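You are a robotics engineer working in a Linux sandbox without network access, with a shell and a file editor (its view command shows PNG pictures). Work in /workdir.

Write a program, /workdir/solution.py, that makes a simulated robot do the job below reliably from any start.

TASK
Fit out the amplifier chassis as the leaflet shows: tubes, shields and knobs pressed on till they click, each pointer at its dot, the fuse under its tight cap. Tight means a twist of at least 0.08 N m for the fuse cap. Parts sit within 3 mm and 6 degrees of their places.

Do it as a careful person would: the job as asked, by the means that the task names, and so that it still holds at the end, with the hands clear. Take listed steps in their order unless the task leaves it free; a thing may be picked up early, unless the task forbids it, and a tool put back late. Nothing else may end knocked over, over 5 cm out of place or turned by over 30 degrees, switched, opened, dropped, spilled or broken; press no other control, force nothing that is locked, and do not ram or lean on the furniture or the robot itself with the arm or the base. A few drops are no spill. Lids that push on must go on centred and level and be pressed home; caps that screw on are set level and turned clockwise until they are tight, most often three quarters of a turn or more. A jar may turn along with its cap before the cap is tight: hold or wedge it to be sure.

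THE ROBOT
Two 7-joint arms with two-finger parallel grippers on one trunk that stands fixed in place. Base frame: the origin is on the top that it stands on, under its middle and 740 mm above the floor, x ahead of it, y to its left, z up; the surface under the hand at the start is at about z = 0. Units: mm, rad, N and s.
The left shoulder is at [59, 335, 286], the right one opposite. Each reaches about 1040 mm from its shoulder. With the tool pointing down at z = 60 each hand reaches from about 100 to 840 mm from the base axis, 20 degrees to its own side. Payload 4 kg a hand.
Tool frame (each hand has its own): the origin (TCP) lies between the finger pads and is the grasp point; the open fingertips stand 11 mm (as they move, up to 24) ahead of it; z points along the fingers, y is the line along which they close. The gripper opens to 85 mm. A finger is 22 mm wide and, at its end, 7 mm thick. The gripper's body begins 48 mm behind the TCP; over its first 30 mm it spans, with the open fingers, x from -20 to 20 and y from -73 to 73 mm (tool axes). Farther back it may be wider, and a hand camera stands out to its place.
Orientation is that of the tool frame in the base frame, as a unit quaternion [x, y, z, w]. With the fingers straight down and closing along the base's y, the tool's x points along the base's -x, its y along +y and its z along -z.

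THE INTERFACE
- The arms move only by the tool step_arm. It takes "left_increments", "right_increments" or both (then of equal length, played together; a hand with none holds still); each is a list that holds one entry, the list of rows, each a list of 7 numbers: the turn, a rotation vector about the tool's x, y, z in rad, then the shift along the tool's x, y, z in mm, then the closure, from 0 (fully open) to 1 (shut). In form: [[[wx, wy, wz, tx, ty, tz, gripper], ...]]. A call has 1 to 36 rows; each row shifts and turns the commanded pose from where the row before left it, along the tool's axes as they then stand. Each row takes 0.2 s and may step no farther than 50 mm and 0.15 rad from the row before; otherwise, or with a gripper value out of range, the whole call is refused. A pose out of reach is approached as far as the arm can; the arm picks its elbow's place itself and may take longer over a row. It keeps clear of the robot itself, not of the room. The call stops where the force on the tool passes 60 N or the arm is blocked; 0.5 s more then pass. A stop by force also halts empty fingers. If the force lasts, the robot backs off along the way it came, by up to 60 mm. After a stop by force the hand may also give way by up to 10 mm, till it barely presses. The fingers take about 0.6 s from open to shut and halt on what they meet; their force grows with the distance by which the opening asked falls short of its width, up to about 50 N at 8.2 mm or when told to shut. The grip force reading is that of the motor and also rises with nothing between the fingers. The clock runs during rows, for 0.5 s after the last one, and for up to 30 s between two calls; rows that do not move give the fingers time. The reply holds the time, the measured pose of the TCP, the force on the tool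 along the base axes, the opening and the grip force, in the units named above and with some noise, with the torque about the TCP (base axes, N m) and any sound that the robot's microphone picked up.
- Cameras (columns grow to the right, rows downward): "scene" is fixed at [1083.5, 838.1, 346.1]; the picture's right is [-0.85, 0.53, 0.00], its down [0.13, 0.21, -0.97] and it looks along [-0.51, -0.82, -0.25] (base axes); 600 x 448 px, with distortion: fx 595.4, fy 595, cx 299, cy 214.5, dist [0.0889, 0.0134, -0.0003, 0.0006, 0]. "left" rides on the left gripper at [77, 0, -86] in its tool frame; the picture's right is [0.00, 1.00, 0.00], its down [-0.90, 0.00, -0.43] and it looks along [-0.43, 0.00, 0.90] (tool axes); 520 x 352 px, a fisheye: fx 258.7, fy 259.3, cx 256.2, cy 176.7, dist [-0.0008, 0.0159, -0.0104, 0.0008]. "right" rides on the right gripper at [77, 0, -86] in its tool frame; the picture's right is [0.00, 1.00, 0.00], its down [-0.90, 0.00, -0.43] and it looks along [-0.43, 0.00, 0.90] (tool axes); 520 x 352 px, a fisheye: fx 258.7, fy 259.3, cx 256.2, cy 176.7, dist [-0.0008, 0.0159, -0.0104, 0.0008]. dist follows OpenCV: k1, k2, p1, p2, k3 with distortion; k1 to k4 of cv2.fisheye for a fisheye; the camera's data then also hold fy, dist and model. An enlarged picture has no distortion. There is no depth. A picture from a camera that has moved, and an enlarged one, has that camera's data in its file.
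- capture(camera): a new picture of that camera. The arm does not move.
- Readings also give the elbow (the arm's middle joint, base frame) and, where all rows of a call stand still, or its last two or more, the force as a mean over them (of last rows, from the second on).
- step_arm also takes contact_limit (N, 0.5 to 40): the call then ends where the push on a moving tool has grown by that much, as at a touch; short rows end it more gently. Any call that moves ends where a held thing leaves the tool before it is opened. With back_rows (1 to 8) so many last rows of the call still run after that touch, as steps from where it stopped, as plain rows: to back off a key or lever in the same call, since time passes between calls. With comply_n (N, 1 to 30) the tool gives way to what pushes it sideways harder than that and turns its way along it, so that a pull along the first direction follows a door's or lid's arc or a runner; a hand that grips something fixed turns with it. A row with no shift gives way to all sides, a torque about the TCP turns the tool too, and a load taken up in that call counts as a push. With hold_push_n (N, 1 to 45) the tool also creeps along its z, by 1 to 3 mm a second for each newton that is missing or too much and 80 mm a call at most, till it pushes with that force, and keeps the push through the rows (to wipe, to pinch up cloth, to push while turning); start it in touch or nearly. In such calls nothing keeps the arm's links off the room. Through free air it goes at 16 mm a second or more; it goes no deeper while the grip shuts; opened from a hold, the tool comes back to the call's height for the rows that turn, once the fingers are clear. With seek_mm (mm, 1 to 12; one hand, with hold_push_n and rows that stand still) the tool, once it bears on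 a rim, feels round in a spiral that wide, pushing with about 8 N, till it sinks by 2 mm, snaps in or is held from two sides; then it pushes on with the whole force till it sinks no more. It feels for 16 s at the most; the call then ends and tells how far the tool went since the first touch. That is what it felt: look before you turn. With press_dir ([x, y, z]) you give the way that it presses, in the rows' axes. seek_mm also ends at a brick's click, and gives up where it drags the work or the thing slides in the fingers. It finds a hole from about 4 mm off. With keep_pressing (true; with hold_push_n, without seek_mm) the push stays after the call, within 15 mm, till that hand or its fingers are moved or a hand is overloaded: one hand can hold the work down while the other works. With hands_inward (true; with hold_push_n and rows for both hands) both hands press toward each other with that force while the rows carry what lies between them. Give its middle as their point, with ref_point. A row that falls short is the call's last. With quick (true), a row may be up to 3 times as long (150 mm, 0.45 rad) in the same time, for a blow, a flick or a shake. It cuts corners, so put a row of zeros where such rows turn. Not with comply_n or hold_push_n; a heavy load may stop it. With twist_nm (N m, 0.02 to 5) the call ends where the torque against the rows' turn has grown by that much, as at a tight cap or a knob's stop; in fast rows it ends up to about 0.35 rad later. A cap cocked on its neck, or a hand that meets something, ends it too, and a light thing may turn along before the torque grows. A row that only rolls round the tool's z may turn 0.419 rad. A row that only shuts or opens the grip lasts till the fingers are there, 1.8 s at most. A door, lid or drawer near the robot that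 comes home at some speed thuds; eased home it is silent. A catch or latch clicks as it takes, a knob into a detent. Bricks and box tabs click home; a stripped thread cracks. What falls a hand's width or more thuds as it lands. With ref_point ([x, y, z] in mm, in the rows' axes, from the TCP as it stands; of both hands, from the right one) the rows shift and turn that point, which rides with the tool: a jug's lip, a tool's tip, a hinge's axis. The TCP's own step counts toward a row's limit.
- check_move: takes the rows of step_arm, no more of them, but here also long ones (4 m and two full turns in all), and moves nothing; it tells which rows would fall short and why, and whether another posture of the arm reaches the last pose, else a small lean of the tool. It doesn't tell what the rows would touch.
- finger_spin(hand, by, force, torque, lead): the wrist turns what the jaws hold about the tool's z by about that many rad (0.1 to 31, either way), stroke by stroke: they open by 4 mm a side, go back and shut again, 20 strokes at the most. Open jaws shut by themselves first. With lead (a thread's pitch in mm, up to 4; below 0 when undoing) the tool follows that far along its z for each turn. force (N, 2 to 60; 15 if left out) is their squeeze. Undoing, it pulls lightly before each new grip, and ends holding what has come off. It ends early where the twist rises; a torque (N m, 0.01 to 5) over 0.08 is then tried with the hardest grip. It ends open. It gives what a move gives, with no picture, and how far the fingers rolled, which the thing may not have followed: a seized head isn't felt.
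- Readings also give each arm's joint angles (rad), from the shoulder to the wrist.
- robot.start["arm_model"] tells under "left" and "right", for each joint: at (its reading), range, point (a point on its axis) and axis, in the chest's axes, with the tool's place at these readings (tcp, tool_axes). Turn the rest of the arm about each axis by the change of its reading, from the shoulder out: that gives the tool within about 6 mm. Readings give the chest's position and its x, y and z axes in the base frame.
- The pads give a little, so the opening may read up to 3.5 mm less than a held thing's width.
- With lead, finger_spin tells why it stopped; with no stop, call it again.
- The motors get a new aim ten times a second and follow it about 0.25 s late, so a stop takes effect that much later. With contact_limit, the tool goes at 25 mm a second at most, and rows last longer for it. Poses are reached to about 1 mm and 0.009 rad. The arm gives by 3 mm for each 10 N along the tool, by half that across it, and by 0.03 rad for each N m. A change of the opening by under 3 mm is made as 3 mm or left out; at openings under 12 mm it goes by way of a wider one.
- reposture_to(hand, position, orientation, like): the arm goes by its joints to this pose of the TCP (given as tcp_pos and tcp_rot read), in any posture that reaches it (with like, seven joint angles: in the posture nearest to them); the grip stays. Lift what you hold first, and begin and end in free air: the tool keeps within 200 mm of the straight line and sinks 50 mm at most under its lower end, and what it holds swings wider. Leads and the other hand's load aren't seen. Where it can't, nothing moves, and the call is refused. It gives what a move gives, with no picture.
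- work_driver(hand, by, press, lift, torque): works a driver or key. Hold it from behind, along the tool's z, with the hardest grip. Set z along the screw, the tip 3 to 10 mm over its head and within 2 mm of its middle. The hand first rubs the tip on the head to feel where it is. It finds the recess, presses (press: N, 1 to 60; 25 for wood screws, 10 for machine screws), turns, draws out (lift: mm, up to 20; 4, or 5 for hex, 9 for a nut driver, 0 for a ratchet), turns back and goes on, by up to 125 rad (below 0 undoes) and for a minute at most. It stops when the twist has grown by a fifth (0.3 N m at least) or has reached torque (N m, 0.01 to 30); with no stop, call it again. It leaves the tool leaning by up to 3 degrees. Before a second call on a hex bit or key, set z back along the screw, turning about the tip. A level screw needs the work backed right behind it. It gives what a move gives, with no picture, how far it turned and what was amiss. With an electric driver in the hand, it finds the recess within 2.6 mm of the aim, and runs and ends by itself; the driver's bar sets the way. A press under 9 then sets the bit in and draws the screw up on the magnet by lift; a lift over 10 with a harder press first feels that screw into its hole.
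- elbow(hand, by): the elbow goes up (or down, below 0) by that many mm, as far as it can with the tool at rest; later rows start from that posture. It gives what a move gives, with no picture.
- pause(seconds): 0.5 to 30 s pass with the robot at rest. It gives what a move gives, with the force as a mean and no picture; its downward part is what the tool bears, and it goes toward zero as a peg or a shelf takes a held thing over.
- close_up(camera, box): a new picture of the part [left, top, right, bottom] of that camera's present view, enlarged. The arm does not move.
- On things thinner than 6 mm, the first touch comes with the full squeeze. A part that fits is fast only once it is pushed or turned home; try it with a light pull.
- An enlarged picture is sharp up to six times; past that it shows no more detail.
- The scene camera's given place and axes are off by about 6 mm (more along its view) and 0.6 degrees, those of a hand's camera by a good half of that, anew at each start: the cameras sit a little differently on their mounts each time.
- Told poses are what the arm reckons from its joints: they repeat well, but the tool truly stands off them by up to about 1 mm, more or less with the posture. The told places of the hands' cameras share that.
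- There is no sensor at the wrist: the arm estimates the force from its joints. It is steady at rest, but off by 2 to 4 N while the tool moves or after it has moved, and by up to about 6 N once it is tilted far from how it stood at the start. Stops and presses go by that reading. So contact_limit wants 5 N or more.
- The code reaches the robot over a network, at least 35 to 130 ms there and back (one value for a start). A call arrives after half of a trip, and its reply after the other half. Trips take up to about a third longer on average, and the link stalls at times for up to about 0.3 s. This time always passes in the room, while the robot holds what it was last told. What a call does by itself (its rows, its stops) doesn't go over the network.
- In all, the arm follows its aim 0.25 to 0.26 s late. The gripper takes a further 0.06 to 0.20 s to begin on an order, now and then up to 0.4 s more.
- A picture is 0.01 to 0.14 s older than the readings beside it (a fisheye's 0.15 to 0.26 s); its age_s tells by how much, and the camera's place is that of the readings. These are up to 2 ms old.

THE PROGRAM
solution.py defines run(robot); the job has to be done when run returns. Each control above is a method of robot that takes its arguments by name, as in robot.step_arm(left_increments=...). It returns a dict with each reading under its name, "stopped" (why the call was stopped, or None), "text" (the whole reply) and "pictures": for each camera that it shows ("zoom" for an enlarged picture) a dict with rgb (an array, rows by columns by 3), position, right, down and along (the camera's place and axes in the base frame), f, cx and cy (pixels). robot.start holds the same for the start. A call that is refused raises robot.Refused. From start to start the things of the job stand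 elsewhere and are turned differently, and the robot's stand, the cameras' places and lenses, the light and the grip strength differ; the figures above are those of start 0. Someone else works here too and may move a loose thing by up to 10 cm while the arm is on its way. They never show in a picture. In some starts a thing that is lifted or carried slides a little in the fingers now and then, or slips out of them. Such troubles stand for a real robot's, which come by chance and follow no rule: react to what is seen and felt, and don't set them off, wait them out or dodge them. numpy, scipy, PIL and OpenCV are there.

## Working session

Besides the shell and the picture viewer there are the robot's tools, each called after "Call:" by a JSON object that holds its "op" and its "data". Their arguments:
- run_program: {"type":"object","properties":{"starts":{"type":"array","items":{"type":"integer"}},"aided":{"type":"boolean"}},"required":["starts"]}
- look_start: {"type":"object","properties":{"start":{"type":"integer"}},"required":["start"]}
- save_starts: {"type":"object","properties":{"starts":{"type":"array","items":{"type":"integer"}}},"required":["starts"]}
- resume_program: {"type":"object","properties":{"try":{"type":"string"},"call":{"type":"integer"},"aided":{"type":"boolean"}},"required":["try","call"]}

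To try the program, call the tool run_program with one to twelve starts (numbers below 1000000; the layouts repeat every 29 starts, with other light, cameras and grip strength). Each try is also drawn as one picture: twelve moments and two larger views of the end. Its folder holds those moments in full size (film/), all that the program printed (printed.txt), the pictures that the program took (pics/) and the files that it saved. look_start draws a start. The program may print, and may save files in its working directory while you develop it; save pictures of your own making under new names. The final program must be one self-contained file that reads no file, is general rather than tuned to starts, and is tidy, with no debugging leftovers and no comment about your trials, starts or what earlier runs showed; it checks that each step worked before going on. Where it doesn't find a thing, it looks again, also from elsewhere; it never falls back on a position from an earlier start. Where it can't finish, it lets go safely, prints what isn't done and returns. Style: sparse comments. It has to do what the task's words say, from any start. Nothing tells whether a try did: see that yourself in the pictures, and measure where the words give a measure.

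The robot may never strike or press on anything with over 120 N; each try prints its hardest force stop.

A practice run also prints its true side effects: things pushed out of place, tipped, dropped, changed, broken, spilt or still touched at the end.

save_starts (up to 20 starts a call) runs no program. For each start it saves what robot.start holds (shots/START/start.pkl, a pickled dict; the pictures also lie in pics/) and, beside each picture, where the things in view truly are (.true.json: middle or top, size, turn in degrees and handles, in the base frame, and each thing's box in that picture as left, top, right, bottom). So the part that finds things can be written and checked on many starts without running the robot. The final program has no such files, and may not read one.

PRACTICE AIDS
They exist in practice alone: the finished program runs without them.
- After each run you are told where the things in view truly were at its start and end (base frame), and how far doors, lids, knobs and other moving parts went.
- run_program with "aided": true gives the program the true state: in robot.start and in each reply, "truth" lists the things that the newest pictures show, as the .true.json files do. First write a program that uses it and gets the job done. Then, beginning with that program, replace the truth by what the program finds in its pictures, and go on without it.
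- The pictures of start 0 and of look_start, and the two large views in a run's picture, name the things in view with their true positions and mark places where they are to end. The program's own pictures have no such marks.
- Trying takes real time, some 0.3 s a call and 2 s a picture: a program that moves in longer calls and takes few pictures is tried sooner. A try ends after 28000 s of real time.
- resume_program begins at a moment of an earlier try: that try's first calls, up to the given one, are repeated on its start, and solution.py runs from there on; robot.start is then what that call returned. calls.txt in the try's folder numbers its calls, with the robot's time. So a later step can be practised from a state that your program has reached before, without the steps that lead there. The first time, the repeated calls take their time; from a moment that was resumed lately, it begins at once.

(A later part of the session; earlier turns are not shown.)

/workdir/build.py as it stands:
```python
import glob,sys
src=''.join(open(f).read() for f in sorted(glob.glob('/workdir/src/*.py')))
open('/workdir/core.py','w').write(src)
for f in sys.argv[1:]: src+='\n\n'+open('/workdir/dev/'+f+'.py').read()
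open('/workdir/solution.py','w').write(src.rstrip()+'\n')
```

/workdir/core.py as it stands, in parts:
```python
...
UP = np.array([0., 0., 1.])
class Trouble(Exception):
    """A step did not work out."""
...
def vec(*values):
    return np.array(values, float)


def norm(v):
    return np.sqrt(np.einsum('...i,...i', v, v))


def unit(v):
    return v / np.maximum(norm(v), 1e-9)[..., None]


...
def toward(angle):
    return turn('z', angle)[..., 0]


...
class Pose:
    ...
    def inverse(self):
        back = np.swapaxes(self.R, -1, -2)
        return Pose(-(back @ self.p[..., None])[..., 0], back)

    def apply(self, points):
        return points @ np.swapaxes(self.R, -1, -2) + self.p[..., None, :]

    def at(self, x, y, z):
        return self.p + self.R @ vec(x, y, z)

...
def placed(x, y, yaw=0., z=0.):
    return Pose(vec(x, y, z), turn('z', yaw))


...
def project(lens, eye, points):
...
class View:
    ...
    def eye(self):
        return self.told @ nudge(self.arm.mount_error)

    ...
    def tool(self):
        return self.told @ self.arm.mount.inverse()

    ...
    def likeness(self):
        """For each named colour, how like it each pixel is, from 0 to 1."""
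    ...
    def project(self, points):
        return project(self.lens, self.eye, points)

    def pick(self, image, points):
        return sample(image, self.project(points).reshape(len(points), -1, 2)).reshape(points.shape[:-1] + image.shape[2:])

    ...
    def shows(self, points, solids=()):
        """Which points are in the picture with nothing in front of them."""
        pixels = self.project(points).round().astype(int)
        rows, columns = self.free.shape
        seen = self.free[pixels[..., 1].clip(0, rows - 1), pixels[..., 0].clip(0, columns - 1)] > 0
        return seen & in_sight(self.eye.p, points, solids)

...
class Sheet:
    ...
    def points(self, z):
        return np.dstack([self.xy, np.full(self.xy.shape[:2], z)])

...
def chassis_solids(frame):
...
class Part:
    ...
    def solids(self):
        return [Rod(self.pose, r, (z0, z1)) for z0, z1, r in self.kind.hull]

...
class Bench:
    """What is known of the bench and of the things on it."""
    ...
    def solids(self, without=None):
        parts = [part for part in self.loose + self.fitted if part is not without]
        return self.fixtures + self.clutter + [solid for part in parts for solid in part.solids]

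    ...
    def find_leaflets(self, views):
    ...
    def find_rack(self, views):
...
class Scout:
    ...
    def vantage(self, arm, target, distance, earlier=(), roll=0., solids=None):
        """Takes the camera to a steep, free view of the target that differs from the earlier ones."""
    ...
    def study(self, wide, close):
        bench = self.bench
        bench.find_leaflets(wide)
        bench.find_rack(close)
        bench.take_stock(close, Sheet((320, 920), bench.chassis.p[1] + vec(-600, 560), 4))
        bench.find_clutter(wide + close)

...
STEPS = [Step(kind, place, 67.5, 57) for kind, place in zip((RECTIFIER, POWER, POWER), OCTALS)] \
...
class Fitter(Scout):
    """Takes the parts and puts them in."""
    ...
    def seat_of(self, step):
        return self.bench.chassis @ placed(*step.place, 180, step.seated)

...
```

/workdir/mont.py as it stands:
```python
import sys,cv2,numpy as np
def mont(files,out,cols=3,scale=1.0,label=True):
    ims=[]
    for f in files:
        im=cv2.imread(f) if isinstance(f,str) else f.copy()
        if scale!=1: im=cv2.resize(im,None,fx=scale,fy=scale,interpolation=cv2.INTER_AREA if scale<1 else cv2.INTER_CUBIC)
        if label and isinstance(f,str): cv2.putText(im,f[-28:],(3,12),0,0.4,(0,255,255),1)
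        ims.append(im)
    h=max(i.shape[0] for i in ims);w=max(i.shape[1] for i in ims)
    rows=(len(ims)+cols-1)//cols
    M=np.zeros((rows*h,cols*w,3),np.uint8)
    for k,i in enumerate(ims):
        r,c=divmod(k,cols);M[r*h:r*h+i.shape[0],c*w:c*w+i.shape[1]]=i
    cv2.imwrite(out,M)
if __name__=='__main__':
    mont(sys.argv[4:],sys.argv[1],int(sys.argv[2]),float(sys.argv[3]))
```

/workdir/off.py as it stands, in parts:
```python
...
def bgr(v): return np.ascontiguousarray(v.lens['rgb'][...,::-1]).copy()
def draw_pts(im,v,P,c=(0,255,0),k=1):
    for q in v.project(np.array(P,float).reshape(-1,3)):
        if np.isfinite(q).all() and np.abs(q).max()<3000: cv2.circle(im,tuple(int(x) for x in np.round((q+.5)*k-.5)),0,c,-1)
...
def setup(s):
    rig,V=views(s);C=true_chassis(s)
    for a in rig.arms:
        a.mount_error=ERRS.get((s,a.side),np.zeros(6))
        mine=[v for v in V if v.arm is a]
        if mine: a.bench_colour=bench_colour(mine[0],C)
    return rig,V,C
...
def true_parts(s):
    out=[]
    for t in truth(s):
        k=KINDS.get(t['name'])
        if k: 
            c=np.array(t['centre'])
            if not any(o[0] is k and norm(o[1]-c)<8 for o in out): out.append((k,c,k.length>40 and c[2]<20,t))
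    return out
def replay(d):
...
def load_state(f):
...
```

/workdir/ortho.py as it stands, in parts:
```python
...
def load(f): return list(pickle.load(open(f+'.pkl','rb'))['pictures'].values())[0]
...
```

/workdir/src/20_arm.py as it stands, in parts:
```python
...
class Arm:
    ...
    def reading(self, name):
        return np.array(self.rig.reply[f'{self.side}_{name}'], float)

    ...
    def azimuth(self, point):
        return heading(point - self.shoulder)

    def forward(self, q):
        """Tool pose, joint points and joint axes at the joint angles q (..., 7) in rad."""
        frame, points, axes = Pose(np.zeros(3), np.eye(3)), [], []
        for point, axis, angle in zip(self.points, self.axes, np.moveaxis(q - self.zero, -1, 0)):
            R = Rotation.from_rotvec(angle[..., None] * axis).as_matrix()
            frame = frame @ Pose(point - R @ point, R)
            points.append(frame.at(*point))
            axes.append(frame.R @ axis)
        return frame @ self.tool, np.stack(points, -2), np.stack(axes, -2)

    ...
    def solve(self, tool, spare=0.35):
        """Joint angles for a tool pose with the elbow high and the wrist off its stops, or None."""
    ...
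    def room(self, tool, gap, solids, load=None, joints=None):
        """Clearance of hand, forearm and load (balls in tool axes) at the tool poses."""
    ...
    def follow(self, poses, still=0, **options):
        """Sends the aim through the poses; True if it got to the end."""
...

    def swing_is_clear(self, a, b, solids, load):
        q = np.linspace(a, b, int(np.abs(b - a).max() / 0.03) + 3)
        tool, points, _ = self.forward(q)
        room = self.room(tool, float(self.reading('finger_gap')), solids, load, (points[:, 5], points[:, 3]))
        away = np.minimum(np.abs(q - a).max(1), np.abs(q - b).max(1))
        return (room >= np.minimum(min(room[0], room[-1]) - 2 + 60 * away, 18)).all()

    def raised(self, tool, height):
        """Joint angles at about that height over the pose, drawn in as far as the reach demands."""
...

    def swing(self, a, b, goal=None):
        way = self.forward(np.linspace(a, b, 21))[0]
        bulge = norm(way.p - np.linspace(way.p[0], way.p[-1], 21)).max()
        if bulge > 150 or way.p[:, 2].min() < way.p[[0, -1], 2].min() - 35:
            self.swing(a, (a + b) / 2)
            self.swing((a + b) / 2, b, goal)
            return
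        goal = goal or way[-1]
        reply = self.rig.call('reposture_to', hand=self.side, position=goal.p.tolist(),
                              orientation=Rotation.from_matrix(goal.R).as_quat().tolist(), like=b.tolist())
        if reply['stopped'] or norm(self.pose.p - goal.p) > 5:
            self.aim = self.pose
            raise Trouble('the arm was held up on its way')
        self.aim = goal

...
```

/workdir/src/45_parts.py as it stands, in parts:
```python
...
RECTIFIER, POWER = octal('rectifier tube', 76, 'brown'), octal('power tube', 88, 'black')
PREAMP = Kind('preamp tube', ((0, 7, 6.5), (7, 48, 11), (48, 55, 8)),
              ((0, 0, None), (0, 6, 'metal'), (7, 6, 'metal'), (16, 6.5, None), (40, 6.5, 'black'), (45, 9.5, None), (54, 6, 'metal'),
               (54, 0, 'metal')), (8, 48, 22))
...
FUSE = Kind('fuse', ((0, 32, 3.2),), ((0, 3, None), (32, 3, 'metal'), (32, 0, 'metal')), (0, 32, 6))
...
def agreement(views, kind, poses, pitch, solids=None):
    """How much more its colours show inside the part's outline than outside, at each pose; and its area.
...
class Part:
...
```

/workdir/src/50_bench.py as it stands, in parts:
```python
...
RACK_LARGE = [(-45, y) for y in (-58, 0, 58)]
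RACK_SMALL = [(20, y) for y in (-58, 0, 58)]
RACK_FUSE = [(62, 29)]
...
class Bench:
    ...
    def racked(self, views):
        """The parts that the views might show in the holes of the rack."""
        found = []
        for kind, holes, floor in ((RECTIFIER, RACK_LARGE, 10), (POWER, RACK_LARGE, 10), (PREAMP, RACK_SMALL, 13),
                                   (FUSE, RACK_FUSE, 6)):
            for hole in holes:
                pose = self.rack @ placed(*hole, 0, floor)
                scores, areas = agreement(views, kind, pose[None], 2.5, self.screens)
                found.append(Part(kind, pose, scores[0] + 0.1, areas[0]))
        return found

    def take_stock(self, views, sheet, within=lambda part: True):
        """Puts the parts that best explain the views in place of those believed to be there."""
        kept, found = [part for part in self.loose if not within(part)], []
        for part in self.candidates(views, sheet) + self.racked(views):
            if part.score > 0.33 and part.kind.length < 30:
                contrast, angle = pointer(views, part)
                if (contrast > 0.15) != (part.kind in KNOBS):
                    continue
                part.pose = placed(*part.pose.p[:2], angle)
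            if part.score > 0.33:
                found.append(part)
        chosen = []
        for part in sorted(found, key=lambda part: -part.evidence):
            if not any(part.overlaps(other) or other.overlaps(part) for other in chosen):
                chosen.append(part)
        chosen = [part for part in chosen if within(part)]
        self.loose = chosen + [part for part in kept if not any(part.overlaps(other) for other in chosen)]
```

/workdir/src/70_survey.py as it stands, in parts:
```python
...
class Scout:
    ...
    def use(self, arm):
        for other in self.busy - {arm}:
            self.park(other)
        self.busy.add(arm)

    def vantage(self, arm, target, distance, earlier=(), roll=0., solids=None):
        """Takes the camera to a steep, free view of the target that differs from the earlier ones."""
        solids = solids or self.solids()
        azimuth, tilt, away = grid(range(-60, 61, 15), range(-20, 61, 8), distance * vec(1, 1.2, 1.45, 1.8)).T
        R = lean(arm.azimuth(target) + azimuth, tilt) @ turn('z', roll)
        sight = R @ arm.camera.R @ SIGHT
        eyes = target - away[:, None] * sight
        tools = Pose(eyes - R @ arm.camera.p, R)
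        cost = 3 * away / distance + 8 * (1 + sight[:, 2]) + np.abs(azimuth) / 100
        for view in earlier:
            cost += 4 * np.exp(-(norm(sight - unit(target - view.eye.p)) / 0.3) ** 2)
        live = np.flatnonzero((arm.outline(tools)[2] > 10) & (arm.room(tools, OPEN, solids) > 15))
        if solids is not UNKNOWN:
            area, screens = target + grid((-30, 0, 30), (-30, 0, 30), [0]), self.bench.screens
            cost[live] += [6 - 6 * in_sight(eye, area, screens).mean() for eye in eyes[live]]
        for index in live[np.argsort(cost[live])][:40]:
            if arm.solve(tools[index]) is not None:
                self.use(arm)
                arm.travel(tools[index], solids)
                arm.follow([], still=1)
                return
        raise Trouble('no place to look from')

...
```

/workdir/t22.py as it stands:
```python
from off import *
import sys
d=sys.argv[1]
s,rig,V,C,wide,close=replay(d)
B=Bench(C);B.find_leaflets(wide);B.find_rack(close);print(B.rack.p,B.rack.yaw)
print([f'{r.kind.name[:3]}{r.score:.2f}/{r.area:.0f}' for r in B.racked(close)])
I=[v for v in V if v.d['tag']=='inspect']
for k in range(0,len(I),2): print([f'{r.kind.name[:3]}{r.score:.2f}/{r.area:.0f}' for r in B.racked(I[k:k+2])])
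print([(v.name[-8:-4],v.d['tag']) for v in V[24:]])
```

View /workdir/v/m.png

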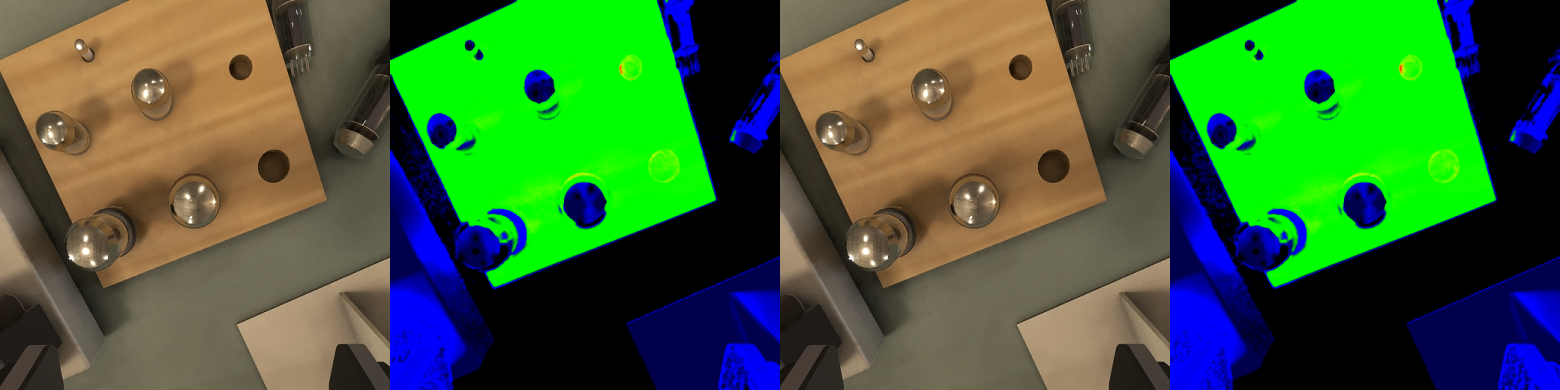

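```bash
cd /workdir && export OMP_NUM_THREADS=1 OPENBLAS_NUM_THREADS=1 && cat >> off.py <<'E'
def put(arm,tool,gap=85.):
    r=arm.rig.reply=dict(arm.rig.reply);q=arm.solve(tool)
    r[arm.side+'_tcp_pos']=tool.p;r[arm.side+'_tcp_rot']=Rotation.from_matrix(tool.R).as_quat();r[arm.side+'_joint angles']=q;r[arm.side+'_finger_gap']=gap;arm.aim=tool
E
cat > t23.py <<'E'
from off import *
import sys,core
s,rig,V,C,wide,close=replay('runs/023_start9')
I=[v for v in V if v.d['tag']=='inspect'][:1]
F=Fitter(rig);F.bench=Bench(C);F.study(wide,close);L=rig.arms[0];F.arms=[L];F.busy={L}
put(L,I[0].tool)
def travel(self,goal,solids,load=None):
    a,b=self.reading('joint angles'),self.solve(goal);print(goal.p,a,b)
    for path in([a,b],[a,self.raised(self.pose,350),self.raised(goal,350),b]):
      for a,b in zip(path,path[1:]):
        q=np.linspace(a,b,12);tool,points,_=self.forward(q)
        print(self.room(tool,85.,solids,None,(points[:,5],points[:,3])))
    print(self.room(goal,85.,solids),[ (i,self.room(tool[-1],85.,[x],None,(points[-1,5],points[-1,3]))) for i,x in enumerate(solids) if self.room(tool[-1],85.,[x],None,(points[-1,5],points[-1,3]))<19])
    sys.exit()
Arm.travel=travel
F.vantage(L,vec(624,69,48),230,I)
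E
python3 t23.py
```

```text
[547.21 132.82 152.52] [ 0.43  0.58  0.    1.49 -0.01  0.86  0.01] [ 0.23  0.45  0.    2.11 -1.53  0.27  1.92]
[ 20.    10.49  -1.35  -9.3  -14.6  -17.37 -17.92 -16.76 -14.53 -12.05  -1.88  16.47]
[20. 20. 20. 20. 20. 20. 20. 20. 20. 20. 20. 20.]
[20. 20. 20. 20. 20. 20. 20. 20. 20. 20. 20. 20.]
[ 20.    20.    20.    20.    20.    19.25   4.29  -8.56 -11.7   -5.73   4.88  16.47]
16.474586372812166 [(17, np.float64(16.47343864013855))]
```

```bash
cd /workdir && export OMP_NUM_THREADS=1 OPENBLAS_NUM_THREADS=1 && python3 - <<'E'
p='src/20_arm.py';s=open(p).read()
old=s[s.index("    def swing_is_clear"):s.index("    def swing(self")]
s=s.replace(old,'''    def room_at(self, q, solids, load):
        tool, points, _ = self.forward(q)
        return self.room(tool, round(float(self.reading('finger_gap'))), solids, load, (points[..., 5, :], points[..., 3, :]))

    def swing_is_clear(self, a, b, solids, load):
        q = np.linspace(a, b, int(np.abs(b - a).max() / 0.03) + 3)
        room = self.room_at(q, solids, load)
        leaving, arriving = (room[end] - 2 + 60 * np.abs(q - q[end]).max(1) for end in (0, -1))
        return (room >= np.minimum(np.minimum(leaving, arriving), 18)).all()

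    def ladder(self, foot, solids, load):
        """Free postures ever higher over a posture, drawn in as far as the reach demands."""
        tool, rungs = self.forward(foot)[0], []
        least, inward = min(self.room_at(foot, solids, load) - 1, 18), -toward(self.azimuth(tool.p))
        for height in (25, 55, 100, 160, 230, 310, 400):
            for back in range(0, height + 60, 25) if tool.p[2] + height < 500 else ():
                q = self.solve(tool + height * UP + back * inward, 0.2)
                if q is not None:
                    rungs += [q] * bool(self.room_at(q, solids, load) >= least)
                    break
        return rungs

    def route(self, goal, solids, load=None):
        """Postures that lead to the goal over whatever is in the way, or None."""
        start, end = self.reading('joint angles'), self.solve(goal, 0.2)
        if end is None or self.swing_is_clear(start, end, solids, load):
            return None if end is None else [start, end]
        stops = [start, *self.ladder(start, solids, load), *self.ladder(end, solids, load)[::-1], end]
        queue, reached = [(0, [start])], {0}
        for i, way in queue:
            for j in range(len(stops) - 1, i, -1):
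                if j not in reached and self.swing_is_clear(stops[i], stops[j], solids, load):
                    if stops[j] is end:
                        return way + [end]
                    reached.add(j)
                    queue.append((j, way + [stops[j]]))
        return None

    def travel(self, goal, solids, load=None, route=None):
        route = route or self.route(goal, solids, load)
        if not route:
            raise Trouble('no free way for the arm')
        for leg in zip(route, route[1:]):
            self.swing(*leg, goal if leg[1] is route[-1] else None)
        self.follow([], still=1)

''')
open(p,'w').write(s)
p='src/70_survey.py';s=open(p).read()
old=s[s.index("            if arm.solve(tools[index]) is not None:"):s.index("        raise Trouble('no place to look from')")]
s=s.replace(old,'''            q = arm.solve(tools[index])
            if q is not None and abs(q[4]) < 1.2 and (route := arm.route(tools[index], solids)):
                self.use(arm)
                return arm.travel(tools[index], solids, route=route)
''')
open(p,'w').write(s)
p='src/80_job.py';s=open(p).read()
s=s.replace("        arm.follow([], still=1)\n","")
open(p,'w').write(s)
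p='src/45_parts.py';s=open(p).read()
s+='''

def octal_kind(views, pose, solids):
    """Tells the two large tubes apart by the colour of the base."""
    ways = toward(np.arange(0, 360, 10.))
    points = pose.apply(np.concatenate([16.5 * ways + z * UP for z in (14, 19, 24)]))
    normals, black, total = np.tile(ways @ pose.R.T, (3, 1)), 0, 1e-6
    for view in views:
        weights = np.maximum((unit(view.eye.p - points) * normals).sum(1) - 0.05, 0) * view.shows(points, solids)
        black, total = black + weights @ view.pick(view.likeness['metal'], points), total + weights.sum()
    print('black', round(black / total, 2), round(total, 1))
    return POWER if black > 0.45 * total else RECTIFIER
'''
open(p,'w').write(s)
p='src/50_bench.py';s=open(p).read()
old=s[s.index("        for kind, holes, floor in (("):s.index("    def take_stock")]
s=s.replace(old,'''        for kind, holes, floor in ((None, RACK_LARGE, 10), (PREAMP, RACK_SMALL, 13), (FUSE, RACK_FUSE, 6)):
            for hole in holes:
                pose = self.rack @ placed(*hole, 0, floor)
                part = Part(kind or octal_kind(views, pose, self.screens), pose)
                (score,), (area,) = agreement(views, part.kind, pose[None], 2.5, self.screens)
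                found.append(replace(part, score=score + 0.1, area=area))
        return found

''')
open(p,'w').write(s)
E
python3 build.py hooks log; python3 t22.py runs/023_start9 | cut -c1-200 | head -14;  python3 t22.py runs/022_start0 | cut -c1-200 | head -5; sed -i "/print('black'/d" src/45_parts.py; python3 build.py hooks log
```

```text
[667.95  65.38   0.  ] -3.166262064820363
black 0.0 17.6
black 0.0 20.1
black 0.01 20.9
['rec0.12/1685', 'rec0.51/1685', 'rec0.31/1685', 'pre0.10/559', 'pre0.60/557', 'pre0.61/553', 'fus0.60/178']
black 0.0 4.9
black 0.0 0.0
black 0.01 6.1
['rec0.13/1250', 'rec0.42/1097', 'rec0.25/1267', 'pre0.09/362', 'pre0.63/335', 'pre0.58/366', 'fus0.57/95']
black 0.0 4.9
black 0.0 0.0
black 0.01 6.1
['rec0.13/1249', 'rec0.42/1097', 'rec0.25/1267', 'pre0.09/361', 'pre0.63/335', 'pre0.59/366', 'fus0.57/95']
black 0.0 2.5
[ 720.09 -284.06    0.  ] 3.730411748809309
black 0.0 21.7
black 0.0 21.9
black 0.0 25.6
['rec0.12/1686', 'rec0.49/1685', 'rec0.13/1685', 'pre0.08/560', 'pre0.55/557', 'pre0.59/553', 'fus0.52/178']
```

```bash
cd /workdir && export OMP_NUM_THREADS=1 OPENBLAS_NUM_THREADS=1 && cat > t23.py <<'E'
from off import *
import sys,core
s,rig,V,C,wide,close=replay('runs/023_start9')
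B=Bench(C);B.find_leaflets(wide);B.find_rack(close)
I=[v for v in V if v.d['tag']=='inspect'][:1]+close[3:6]
ims=[]
for v in I:
    c=v.project(B.rack.at(-45,29,40)[None])[0].astype(int);r=int(60*v.lens['f']/norm(v.eye.p-B.rack.at(-45,29,40)));k=190/r
    im=cv2.resize(bgr(v),None,fx=k,fy=k,interpolation=cv2.INTER_CUBIC)
    for h in RACK_LARGE:
        for z,col in((10,(0,255,0)),(32,(0,0,255))): draw_pts(im,v,(B.rack@placed(*h,0,10)).apply(16.5*toward(np.arange(0,360,6.))+z*UP),col,k)
    c=(c*k).astype(int);ims.append(im[max(c[1]-190,0):c[1]+190,max(c[0]-190,0):c[0]+190])
mont(ims,'v/m.png',4)
E
python3 t23.py
```

```text
(no output)
```

View /workdir/v/m.png

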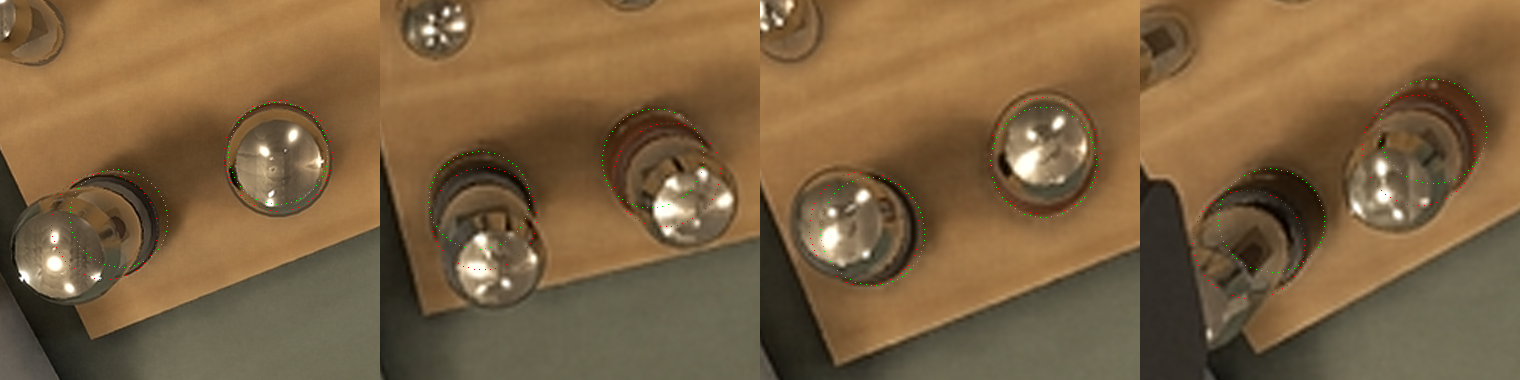

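```bash
cd /workdir && export OMP_NUM_THREADS=1 OPENBLAS_NUM_THREADS=1 && cat > t24.py <<'E'
from off import *
res={**pickle.load(open('v/candsa.pkl','rb')),**pickle.load(open('v/candsb.pkl','rb'))}
out={POWER:[],RECTIFIER:[]}
for s in range(29):
    T=[t for t in true_parts(s) if t[0] in out and t[1][2]>46]
    if not T: continue
    rig,V,C=setup(s);Z=[v for v in V if v.lens.get('model')!='fisheye'][1:]
    for k,c,_,t in T:
        pose=placed(*c[:2],0,10);ways=toward(np.arange(0,360,10.))
        pts=pose.apply(np.concatenate([16.2*ways+z*UP for z in(20,26,32)]));n=np.tile(ways,(3,1));S=0;W=0
        for v in Z:
            w=np.maximum((unit(v.eye.p-pts)*n).sum(1)-.05,0)*v.shows(pts,chassis_solids(C)[:5])
            col=v.pick(v.colours,pts);S=S+w@np.c_[col,v.pick(v.likeness['brown'],pts)];W+=w.sum()
        out[k].append(S/W)
for k,v in out.items(): v=np.array(v);print(k.name,len(v),'min',v.min(0),'max',v.max(0),np.sort(v[:,1]))
E
python3 t24.py
```

```text
power tube 11 min [-0.94  0.14 -0.31  0.  ] max [-0.63  0.23 -0.11  0.06] [0.14 0.16 0.17 0.17 0.18 0.19 0.2  0.21 0.21 0.22 0.23]
rectifier tube 16 min [-0.62  0.34 -0.48  0.62] max [-0.45  0.41 -0.38  0.94] [0.34 0.35 0.35 0.36 0.37 0.37 0.37 0.37 0.37 0.38 0.38 0.38 0.39 0.39 0.4  0.41]
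```

```bash
cd /workdir && python3 - <<'E'
p='src/45_parts.py';s=open(p).read()
s=s[:s.index("def octal_kind")]+'''def octal_kind(views, pose, solids):
    """Tells the two large tubes apart by the colour of the base."""
    ways = toward(np.arange(0, 360, 10.))
    points = pose.apply(np.concatenate([16.2 * ways + z * UP for z in (20, 26, 32)]))
    normals, brown, total = np.tile(ways @ pose.R.T, (3, 1)), 0, 0
    for view in views:
        weights = np.maximum((unit(view.eye.p - points) * normals).sum(1) - 0.05, 0) * view.shows(points, solids)
        brown, total = brown + weights @ view.pick(view.likeness['brown'], points), total + weights.sum()
    return RECTIFIER if brown > 0.3 * total else POWER
'''
open(p,'w').write(s)
E
python3 build.py hooks log
```

```text
(no output)
```

Call:
{"op": "run_program", "data": {"starts": [9], "aided": true}}

```text
start 9: the program ran to its end; ended at 411 s after 219 calls; force stops 0; side effects: none; picture: runs/024_start9/film.png
truly, at the start (base frame, mm): amplifier chassis middle [650.0, 356.0, 58.0], turned 89.0 degrees; cartridge fuse middle [732.0, 91.0, 22.0], turned 87.0 degrees; rectifier tube middle [624.0, 69.0, 48.0], turned 87.0 degrees; power tube middle [632.0, -73.0, 16.0], turned -158.0 degrees; power tube middle [627.0, 127.0, 54.0], turned 87.0 degrees; preamp tube middle [694.0, -35.0, 11.0], turned -11.0 degrees; preamp tube middle [689.0, 65.0, 41.0], turned 87.0 degrees; preamp tube middle [692.0, 123.0, 41.0], turned 87.0 degrees; tube shield middle [582.0, 612.0, 32.0], turned 73.0 degrees; tube shield middle [591.0, 676.0, 32.0], turned 112.0 degrees; tube shield middle [429.0, 773.0, 15.0], turned 46.0 degrees; fuse cap middle [744.0, 688.0, 12.0], turned -147.0 degrees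; red pointer knob middle [681.0, 697.0, 9.0], turned 146.0 degrees; black pointer knob middle [806.0, 626.0, 9.0], turned -176.0 degrees; black pointer knob middle [518.0, 666.0, 9.0], turned -175.0 degrees; cream pointer knob middle [646.0, 572.0, 9.0], turned -69.0 degrees
truly, at the end (base frame, mm): amplifier chassis middle [650.0, 356.0, 58.0], turned 89.0 degrees; cartridge fuse middle [732.0, 91.0, 22.0], turned 87.0 degrees; rectifier tube middle [594.0, 297.0, 95.0], turned 89.0 degrees; power tube middle [635.0, -71.0, 16.0], turned 115.0 degrees; power tube middle [594.0, 357.0, 101.0], turned 127.0 degrees; preamp tube middle [694.0, -35.0, 11.0], turned -11.0 degrees; preamp tube middle [689.0, 65.0, 41.0], turned 87.0 degrees; preamp tube middle [692.0, 123.0, 41.0], turned 87.0 degrees; tube shield middle [582.0, 612.0, 32.0], turned 73.0 degrees; tube shield middle [591.0, 676.0, 32.0], turned 112.0 degrees; tube shield middle [429.0, 773.0, 15.0], turned 46.0 degrees; fuse cap middle [744.0, 688.0, 12.0], turned -147.0 degrees; red pointer knob middle [681.0, 697.0, 9.0], turned 146.0 degrees; black pointer knob middle [806.0, 626.0, 9.0], turned -176.0 degrees; black pointer knob middle [518.0, 666.0, 9.0], turned -175.0 degrees; cream pointer knob middle [646.0, 572.0, 9.0], turned -69.0 degrees
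u 21
rectifier tube at (-58, -60) left seat [623.  68.  48.]  8
   [pick] true-believed [1.2 0.6 0. ] tilt 0 / 0.0 yaw 
   [held] true-believed [ 0.4 -0.3 -0.1] tilt 0 / 0.1 yaw 
  call 92 ['the left tool went since the first touch: [1.2, -0.2, -0.1]']
   short 1.0 off [1.  0.6 1. ] []
  call 100 ['the left tool went since the first touch: [-2.1, 0.6, -0.1]']
   short 1.1 off [0.4 0.4 1.1] []
  call 108 ['the left tool went since the first touch: [2.3, 0.5, -10.3]', 'heard: snap', 'stopped in row 3 (left hand): it sank and bears again, or is held from two sides; the commanded pose is now the measured one']
   short -0.1 off [ 0.2  0.8 -0.1] ['heard: snap']
== call 110 cpu 22
power tube at (-58, 0) left seat [626. 126.  54.]  8
   [pick] true-believed [0.8 0.9 0. ] tilt 0 / 0.0 yaw 
   [held] true-believed [ 0.6  0.6 -1. ] tilt 0 / 0.2 yaw 
  call 132 ['the left tool went since the first touch: [0.2, 1.1, 0.0]']
   short 2.1 off [0.8 0.9 2.1] []
  call 140 ['the left tool went since the first touch: [-0.6, 0.5, -1.1]', 'heard: snap', 'stopped in row 3 (left hand): it sank and bears again, or is held from two sides; the commanded pose is now the measured one']
   short 0.7 off [-0.2  0.8  0.7] ['heard: snap']
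== call 142 cpu 23
power tube at (-58, 60) left seat [632. -75.  16.] L 15
   [pick] true-believed [-0.5  2.  -0.5] tilt 92 / 92.0 yaw 
power tube at (-58, 60): reposture_to was refused: it found no way there; nothing moved; trying again
   [held] true-believed [-0.3  1.6 -0.7] tilt 92 / 91.9 yaw 
power tube at (-58, 60) left seat [636. -73.  16.] L 14
power tube at (-58, 60): no free way for the arm; trying again
power tube at (-58, 60) left seat [636. -73.  16.] L 14
power tube at (-58, 60): no free way for the arm; trying again
power tube at (-58, 60) left seat [636. -74.  16.] L 15
power tube at (-58, 60): no free way for the arm; trying again
power tube at (-58, 60) left seat [636. -74.  16.] L 14
power tube at (-58, 60): no free way for the arm; trying again
power tube at (-58, 60) left seat [636. -73.  16.] L 14
power tube at (-58, 60): no free way for the arm; trying again
Stopped: the power tube at (-58, 60) could not be fitted. Not done: power tube at (-58, 60), preamp tube at (0, -30), preamp tube at (0, 30), preamp tube at (0, 90), tube shield at (0, -30), tube shield at (0, 30), tube shield at (0, 90), fuse at (10, -125), fuse cap at (10, -125), red knob at (56, -90), black knob at (56, -30), black knob at (56, 30), cream knob at (56, 90).
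```

```bash
cd /workdir && sed -n '/^8[0-9] /,/^112 /p' runs/024_start9/moves.txt | cut -c1-170 | head -28; echo; sed -n '/^148 /,/^175 /p' runs/024_start9/moves.txt | cut -c1-190; grep -n "refus" -B1 -A1 runs/024_start9/calls.txt | cut -c1-400
```

```text
81 step l 125.2 [622.6, 68.6, 72.7] e [-0.2, 0.2, -0.3] F [0.4, -1.0, 0.5] Mz -0.14 gap 40.7 q [0.4, 1.0, -0.0, 1.1, 0.0, 1.1, 0.7]  
82 step l 126.2 [622.7, 68.4, 70.1] e [-0.1, 0.0, 0.1] F [0.7, 0.2, 0.7] Mz -0.09 gap 40.7 q [0.4, 1.0, -0.0, 1.1, 0.0, 1.1, 0.7]  
83 step l 127.7 [622.7, 68.4, 70.2] e [-0.1, 0.0, 0.2] F [0.1, 0.1, 0.9] Mz -0.12 gap 28.8 q [0.4, 1.0, -0.0, 1.1, 0.0, 1.1, 0.7]  
84 step l 129.5 [623.1, 68.3, 120.2] e [0.3, -0.1, 0.2] F [2.8, -0.5, 0.6] Mz -0.09 gap 28.8 q [0.4, 0.9, -0.0, 1.1, 0.0, 1.2, 0.7]  
85 repo l 132.3 [532.8, 110.3, 430.0] e [0.3, 0.2, 0.1] F [2.3, -0.9, -1.5] Mz 0.02 gap 28.8 q [0.4, 0.6, -0.0, 0.7, 0.0, 1.9, 0.7] ('dq', 0.04) 
86 repo l 135.4 [593.3, 296.4, 177.9] e [0.3, 0.4, -0.3] F [0.8, 0.4, 0.8] Mz -0.08 gap 28.8 q [0.0, 0.6, -0.0, 1.4, 0.0, 1.1, 1.0] ('dq', 0.03) 
87 repo l 136.4 [592.7, 296.4, 152.9] e [-0.3, 0.4, -0.3] F [2.2, 0.8, -0.2] Mz -0.05 gap 28.8 q [0.0, 0.7, -0.0, 1.4, 0.0, 1.1, 1.0] ('dq', 0.03) 
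88 step l 137.2 [592.6, 296.4, 153.3] e [-0.4, 0.4, 0.1] F [2.2, 0.8, -0.2] Mz -0.06 gap 28.8 q [0.0, 0.7, -0.0, 1.4, 0.0, 1.1, 1.0]  
90 step l 138.8 [593.0, 296.2, 130.3] e [-0.0, 0.2, -0.4] F [2.5, 2.1, -0.4] Mz -0.16 gap 28.8 q [0.0, 0.7, -0.0, 1.4, 0.0, 1.0, 1.0]  
91 step l 139.8 [593.1, 296.2, 130.5] e [0.1, 0.2, -0.2] F [2.5, 2.2, -0.4] Mz -0.16 gap 28.8 q [0.0, 0.7, -0.0, 1.4, 0.0, 1.0, 1.0]  
92 step l 157.7 [595.0, 296.2, 118.2] e [2.0, 0.2, -12.5] F [-10.2, 4.4, 9.5] Mz -0.08 gap 28.8 q [0.1, 0.7, -0.0, 1.4, 0.0, 1.0, 1.0]  ['the left tool went since the fir
93 step l 158.9 [595.2, 295.6, 123.6] e [0.2, -0.6, -7.1] F [-4.6, 4.5, -0.8] Mz 0.1 gap 28.8 q [0.1, 0.7, -0.0, 1.4, 0.0, 1.0, 0.9]  
94 step l 159.7 [593.9, 295.6, 124.9] e [0.9, -0.4, -5.8] F [-2.0, 5.0, -2.1] Mz 0.08 gap 28.8 q [0.1, 0.7, -0.0, 1.4, 0.0, 1.0, 1.0]  
95 step l 160.7 [593.9, 295.6, 124.9] e [0.9, -0.4, -5.8] F [-2.0, 5.0, -2.1] Mz 0.08 gap 28.8 q [0.0, 0.7, -0.0, 1.4, 0.0, 1.0, 1.0]  
96 step l 162.0 [596.7, 292.2, 128.3] e [4.3, -4.1, -4.5] F [0.7, -1.0, -0.3] Mz -0.02 gap 28.8 q [0.0, 0.7, -0.0, 1.5, 0.0, 1.0, 1.0]  
97 step l 163.0 [594.0, 294.1, 130.7] e [3.7, -4.3, -3.8] F [1.7, 0.0, -1.2] Mz -0.03 gap 28.8 q [0.0, 0.7, -0.0, 1.5, 0.0, 1.0, 1.0]  
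98 step l 164.0 [593.8, 295.5, 130.6] e [4.2, -4.3, -3.9] F [1.3, 0.1, -2.0] Mz -0.14 gap 28.8 q [0.0, 0.7, -0.0, 1.5, 0.0, 1.0, 1.0]  
99 step l 165.0 [592.8, 296.0, 131.0] e [3.8, -4.1, -3.6] F [0.8, 0.7, 0.1] Mz -0.01 gap 28.8 q [0.0, 0.7, -0.0, 1.5, 0.0, 1.0, 1.0]  
100 step l 182.8 [590.9, 297.1, 118.2] e [1.9, -3.0, -16.4] F [9.1, -2.5, 7.9] Mz -0.16 gap 28.8 q [0.0, 0.7, -0.1, 1.5, 0.0, 0.9, 1.0]  ['the left tool went since the fi
101 step l 184.0 [590.2, 297.4, 123.8] e [-0.7, 0.3, -6.9] F [13.0, -2.5, -2.6] Mz 0.03 gap 28.8 q [0.0, 0.7, -0.1, 1.5, 0.0, 0.9, 1.0]  
102 step l 184.8 [592.4, 297.0, 125.5] e [-0.6, 1.0, -5.2] F [9.7, -1.8, -0.2] Mz -0.04 gap 28.8 q [0.0, 0.7, -0.1, 1.5, 0.0, 1.0, 1.0]  
103 step l 185.9 [592.4, 297.0, 125.5] e [-0.6, 1.0, -5.2] F [9.4, -1.7, 0.4] Mz -0.05 gap 28.8 q [0.0, 0.7, -0.1, 1.5, 0.0, 1.0, 1.0]  
104 step l 186.9 [592.5, 296.9, 126.0] e [-0.9, 1.6, -6.8] F [9.6, -1.6, -2.4] Mz -0.07 gap 28.8 q [0.0, 0.7, -0.1, 1.5, 0.0, 1.0, 1.0]  
105 step l 187.9 [587.1, 297.0, 127.3] e [-6.7, 2.3, -7.6] F [0.2, -1.2, 3.3] Mz 0.02 gap 28.8 q [0.0, 0.7, -0.1, 1.4, 0.0, 1.0, 1.0]  
106 step l 188.9 [589.7, 296.7, 129.3] e [-6.2, 2.7, -7.7] F [0.7, 1.4, 1.4] Mz 0.07 gap 28.8 q [0.0, 0.7, -0.1, 1.4, 0.0, 1.0, 1.0]  
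107 step l 189.9 [590.6, 296.1, 130.0] e [-7.4, 2.5, -8.0] F [1.1, -0.6, 0.0] Mz 0.01 gap 28.8 q [0.0, 0.7, -0.1, 1.4, 0.0, 1.0, 1.0]  
108 step l 195.1 [593.5, 296.3, 117.1] e [-4.5, 2.7, -20.9] F [3.7, -1.1, -0.5] Mz -0.17 gap 28.8 q [0.0, 0.7, -0.1, 1.4, 0.1, 1.0, 0.9]  ['the left tool went since the f
109 step l 196.1 [593.6, 296.3, 115.7] e [0.1, 0.0, -1.4] F [0.9, -1.6, -0.8] Mz -0.12 gap 41.1 q [0.0, 0.7, -0.1, 1.4, 0.1, 1.0, 0.9]  

148 step l 281.9 [592.2, 14.6, 121.2] e [0.1, 0.4, 0.1] F [2.5, -0.2, -2.4] Mz -0.16 gap 41.1 q [0.3, 0.7, -0.0, 1.7, -1.1, 0.5, 1.7]  
150 step l 284.4 [592.2, 14.6, 121.2] e [0.1, 0.4, 0.1] F [2.5, -0.2, -2.5] Mz -0.16 gap 41.1 q [0.3, 0.7, -0.0, 1.7, -1.1, 0.5, 1.7]  
151 repo l 289.0 [614.1, -48.5, 311.8] e [0.0, -0.4, 0.3] F [2.9, 1.1, -1.2] Mz 0.03 gap 41.1 q [0.5, 0.6, 0.0, 1.0, -0.2, 1.1, 0.5] ('dq', 0.01) 
152 repo l 291.4 [614.4, -47.6, 81.0] e [0.3, 0.5, -0.4] F [1.0, 2.0, 0.5] Mz -0.16 gap 41.1 q [0.5, 0.9, -0.0, 1.4, -0.3, 0.6, 0.7] ('dq', 0.03) 
153 step l 292.2 [614.2, -47.9, 81.4] e [0.1, 0.2, -0.0] F [1.0, 2.0, 0.5] Mz -0.17 gap 41.1 q [0.5, 0.9, -0.0, 1.4, -0.3, 0.6, 0.7]  
155 step l 294.9 [613.9, -47.9, 34.4] e [-0.2, 0.2, -0.0] F [0.9, 0.0, -0.4] Mz -0.15 gap 41.1 q [0.5, 0.9, -0.0, 1.4, -0.3, 0.5, 0.7]  
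156 step l 295.9 [614.4, -48.1, 31.1] e [0.3, 0.0, -0.3] F [0.7, 1.0, -0.4] Mz -0.16 gap 41.1 q [0.5, 0.9, -0.0, 1.4, -0.3, 0.5, 0.7]  
157 step l 296.9 [614.4, -48.1, 31.1] e [0.3, 0.0, -0.3] F [2.2, 1.0, -0.3] Mz -0.16 gap 28.4 q [0.5, 0.9, -0.0, 1.4, -0.3, 0.5, 0.7]  
158 step l 298.7 [613.9, -48.1, 81.6] e [-0.2, 0.0, 0.2] F [1.5, 1.1, -2.0] Mz -0.06 gap 28.4 q [0.5, 0.9, -0.0, 1.4, -0.3, 0.6, 0.6]  
159 repo l 299.8 [614.0, -47.6, 81.2] e [-0.2, 0.7, 0.1] F [2.2, 2.2, -1.5] Mz -0.03 gap 28.4 q [0.5, 0.9, -0.0, 1.4, -0.3, 0.6, 0.7] ('dq', 0.02) 
160 step l 300.6 [613.9, -48.0, 81.4] e [-0.3, 0.3, 0.3] F [2.1, 2.2, -1.6] Mz -0.03 gap 28.4 q [0.5, 0.9, -0.0, 1.4, -0.3, 0.6, 0.7]  
161 step l 302.0 [613.7, -48.0, 38.7] e [-0.5, 0.3, -0.4] F [-0.3, 0.9, 1.3] Mz -0.1 gap 28.4 q [0.5, 0.9, -0.0, 1.4, -0.3, 0.5, 0.7]  
162 step l 303.6 [615.2, -48.9, 33.8] e [1.0, -0.6, 4.7] F [-1.3, 0.2, 3.1] Mz -0.09 gap 28.4 q [0.5, 0.9, -0.0, 1.4, -0.3, 0.5, 0.7]  
163 step l 305.4 [615.1, -48.9, 33.7] e [0.9, -0.6, 4.6] F [-0.2, 0.0, -0.1] Mz -0.19 gap 41.1 q [0.5, 0.9, -0.0, 1.4, -0.3, 0.5, 0.7]  
164 step l 307.4 [614.6, -48.4, 92.7] e [0.4, -0.1, 0.6] F [1.2, -0.3, -0.3] Mz -0.07 gap 41.1 q [0.5, 0.8, -0.0, 1.4, -0.3, 0.6, 0.7]  
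165 step l 308.4 [614.1, -48.2, 91.6] e [-0.1, 0.1, -0.5] F [0.6, -1.0, -0.1] Mz -0.11 gap 53.2 q [0.5, 0.8, -0.0, 1.4, -0.3, 0.6, 0.7]  
166 step l 310.3 [614.5, -48.4, 142.4] e [0.3, -0.1, 0.3] F [1.4, 1.6, -1.6] Mz -0.08 gap 53.2 q [0.5, 0.8, 0.0, 1.3, -0.3, 0.7, 0.6]  
167 repo l 313.0 [592.8, -47.1, 153.0] e [0.2, -0.0, 0.3] F [-0.9, -0.1, -2.2] Mz -0.09 gap 53.2 q [0.6, 0.8, 0.0, 1.2, -0.0, 1.0, 0.0] ('dq', 0.02) 
168 step l 313.8 [592.8, -47.1, 152.9] e [0.2, -0.0, 0.2] F [-0.9, -0.1, -2.2] Mz -0.08 gap 53.2 q [0.6, 0.8, 0.0, 1.2, -0.0, 1.0, 0.0]  
170 repo l 318.2 [590.6, 15.6, 281.9] e [0.1, -0.0, 0.7] F [1.9, 1.0, 0.5] Mz -0.04 gap 53.2 q [0.3, 0.5, -0.0, 1.5, -0.6, 0.8, 1.2] ('dq', 0.03) 
171 repo l 320.6 [590.4, 16.4, 120.6] e [-0.1, 0.8, -0.5] F [3.1, 1.0, 0.3] Mz -0.11 gap 53.2 q [0.3, 0.7, -0.0, 1.7, -1.1, 0.5, 1.7] ('dq', 0.03) 
172 step l 321.4 [590.6, 15.4, 121.5] e [0.1, -0.2, 0.4] F [3.2, 1.5, -0.2] Mz -0.14 gap 53.2 q [0.3, 0.7, -0.0, 1.7, -1.1, 0.5, 1.7]  
174 step l 324.4 [590.5, 15.4, 121.4] e [-0.0, -0.2, 0.3] F [3.2, 1.5, -0.2] Mz -0.14 gap 41.1 q [0.3, 0.7, -0.0, 1.7, -1.1, 0.5, 1.7]  
175 step l 325.4 [590.5, 15.4, 121.3] e [-0.0, -0.2, 0.2] F [3.2, 1.5, -0.2] Mz -0.13 gap 53.2 q [0.3, 0.7, -0.0, 1.7, -1.1, 0.5, 1.7]  
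```

```bash
cd /workdir && export OMP_NUM_THREADS=1 OPENBLAS_NUM_THREADS=1 && ls runs/024_start9/s*.pkl | tr '\n' ' '; cat > t23.py <<'E'
from off import *
import sys,core
def show(L,r):
    for q in r or []: print('  ',q,L.forward(q)[0].p)
F=load_state('runs/024_start9/s0175.pkl') if 0 else load_state(sorted(glob.glob('runs/024_start9/s*.pkl'))[4]);L=F.arms[0];b=F.bench
p=[x for x in b.loose if x.kind is POWER][0];seat=F.seat_of(STEPS[2])
plan=F.plan(p,seat,True);g=p.pose@plan.hold.tool;print(plan.cost,g.p,g.z,g.R[:,0])
S=b.solids();q=L.solve(g+50*UP);print(q)
put(L,g+50*UP,41)
print('room',L.room_at(q,S,None),[(h,float(L.room(g+h*UP,41,S).round(1))) for h in (0,50,75,105,150,210,280)])
show(L,L.ladder(q,S,None))
b.loose.remove(p);S=b.solids();load=Part(POWER,plan.hold.tool.inverse()).balls
put(L,g+50*UP,29);goal=plan.goal@plan.hold.tool+36*UP;print(goal.p,goal.z,goal.R[:,0],L.solve(goal));r=L.route(goal,S,load);show(L,r)
E
python3 t23.py
```

```text
runs/024_start9/s0068.pkl runs/024_start9/s0110.pkl runs/024_start9/s0142.pkl runs/024_start9/s0166.pkl runs/024_start9/s0176.pkl runs/024_start9/s0186.pkl runs/024_start9/s0196.pkl runs/024_start9/s0206.pkl 13.74767929037261 [624.37 -56.32  28.42] [ 0.46 -0.7  -0.54] [ 0.3  -0.46  0.84]
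[ 0.38  0.93  0.    1.83  0.85 -0.71 -0.35]
room 4.067487270739932 [(0, 3.6), (50, 4.1), (75, -0.0), (105, -8.8), (150, 0.4), (210, 20.0), (280, 20.0)]
   [ 0.38  0.6   0.    1.77  1.34 -0.52 -0.94] [624.36 -56.32 238.42]
   [ 0.38  0.49  0.    1.69 -1.46  0.51  1.82] [624.37 -56.32 308.42]
   [ 0.38  0.4   0.    1.55 -1.1   0.58  1.39] [624.37 -56.32 388.43]
   [ 0.38  0.35  0.    1.34 -0.81  0.74  1.03] [624.37 -56.32 478.43]
[593.97 428.57 157.  ] [-0.   -0.57 -0.82] [ 0.01  0.82 -0.57] [-0.48  0.88  0.    1.18 -0.54  1.43 -0.91]
```

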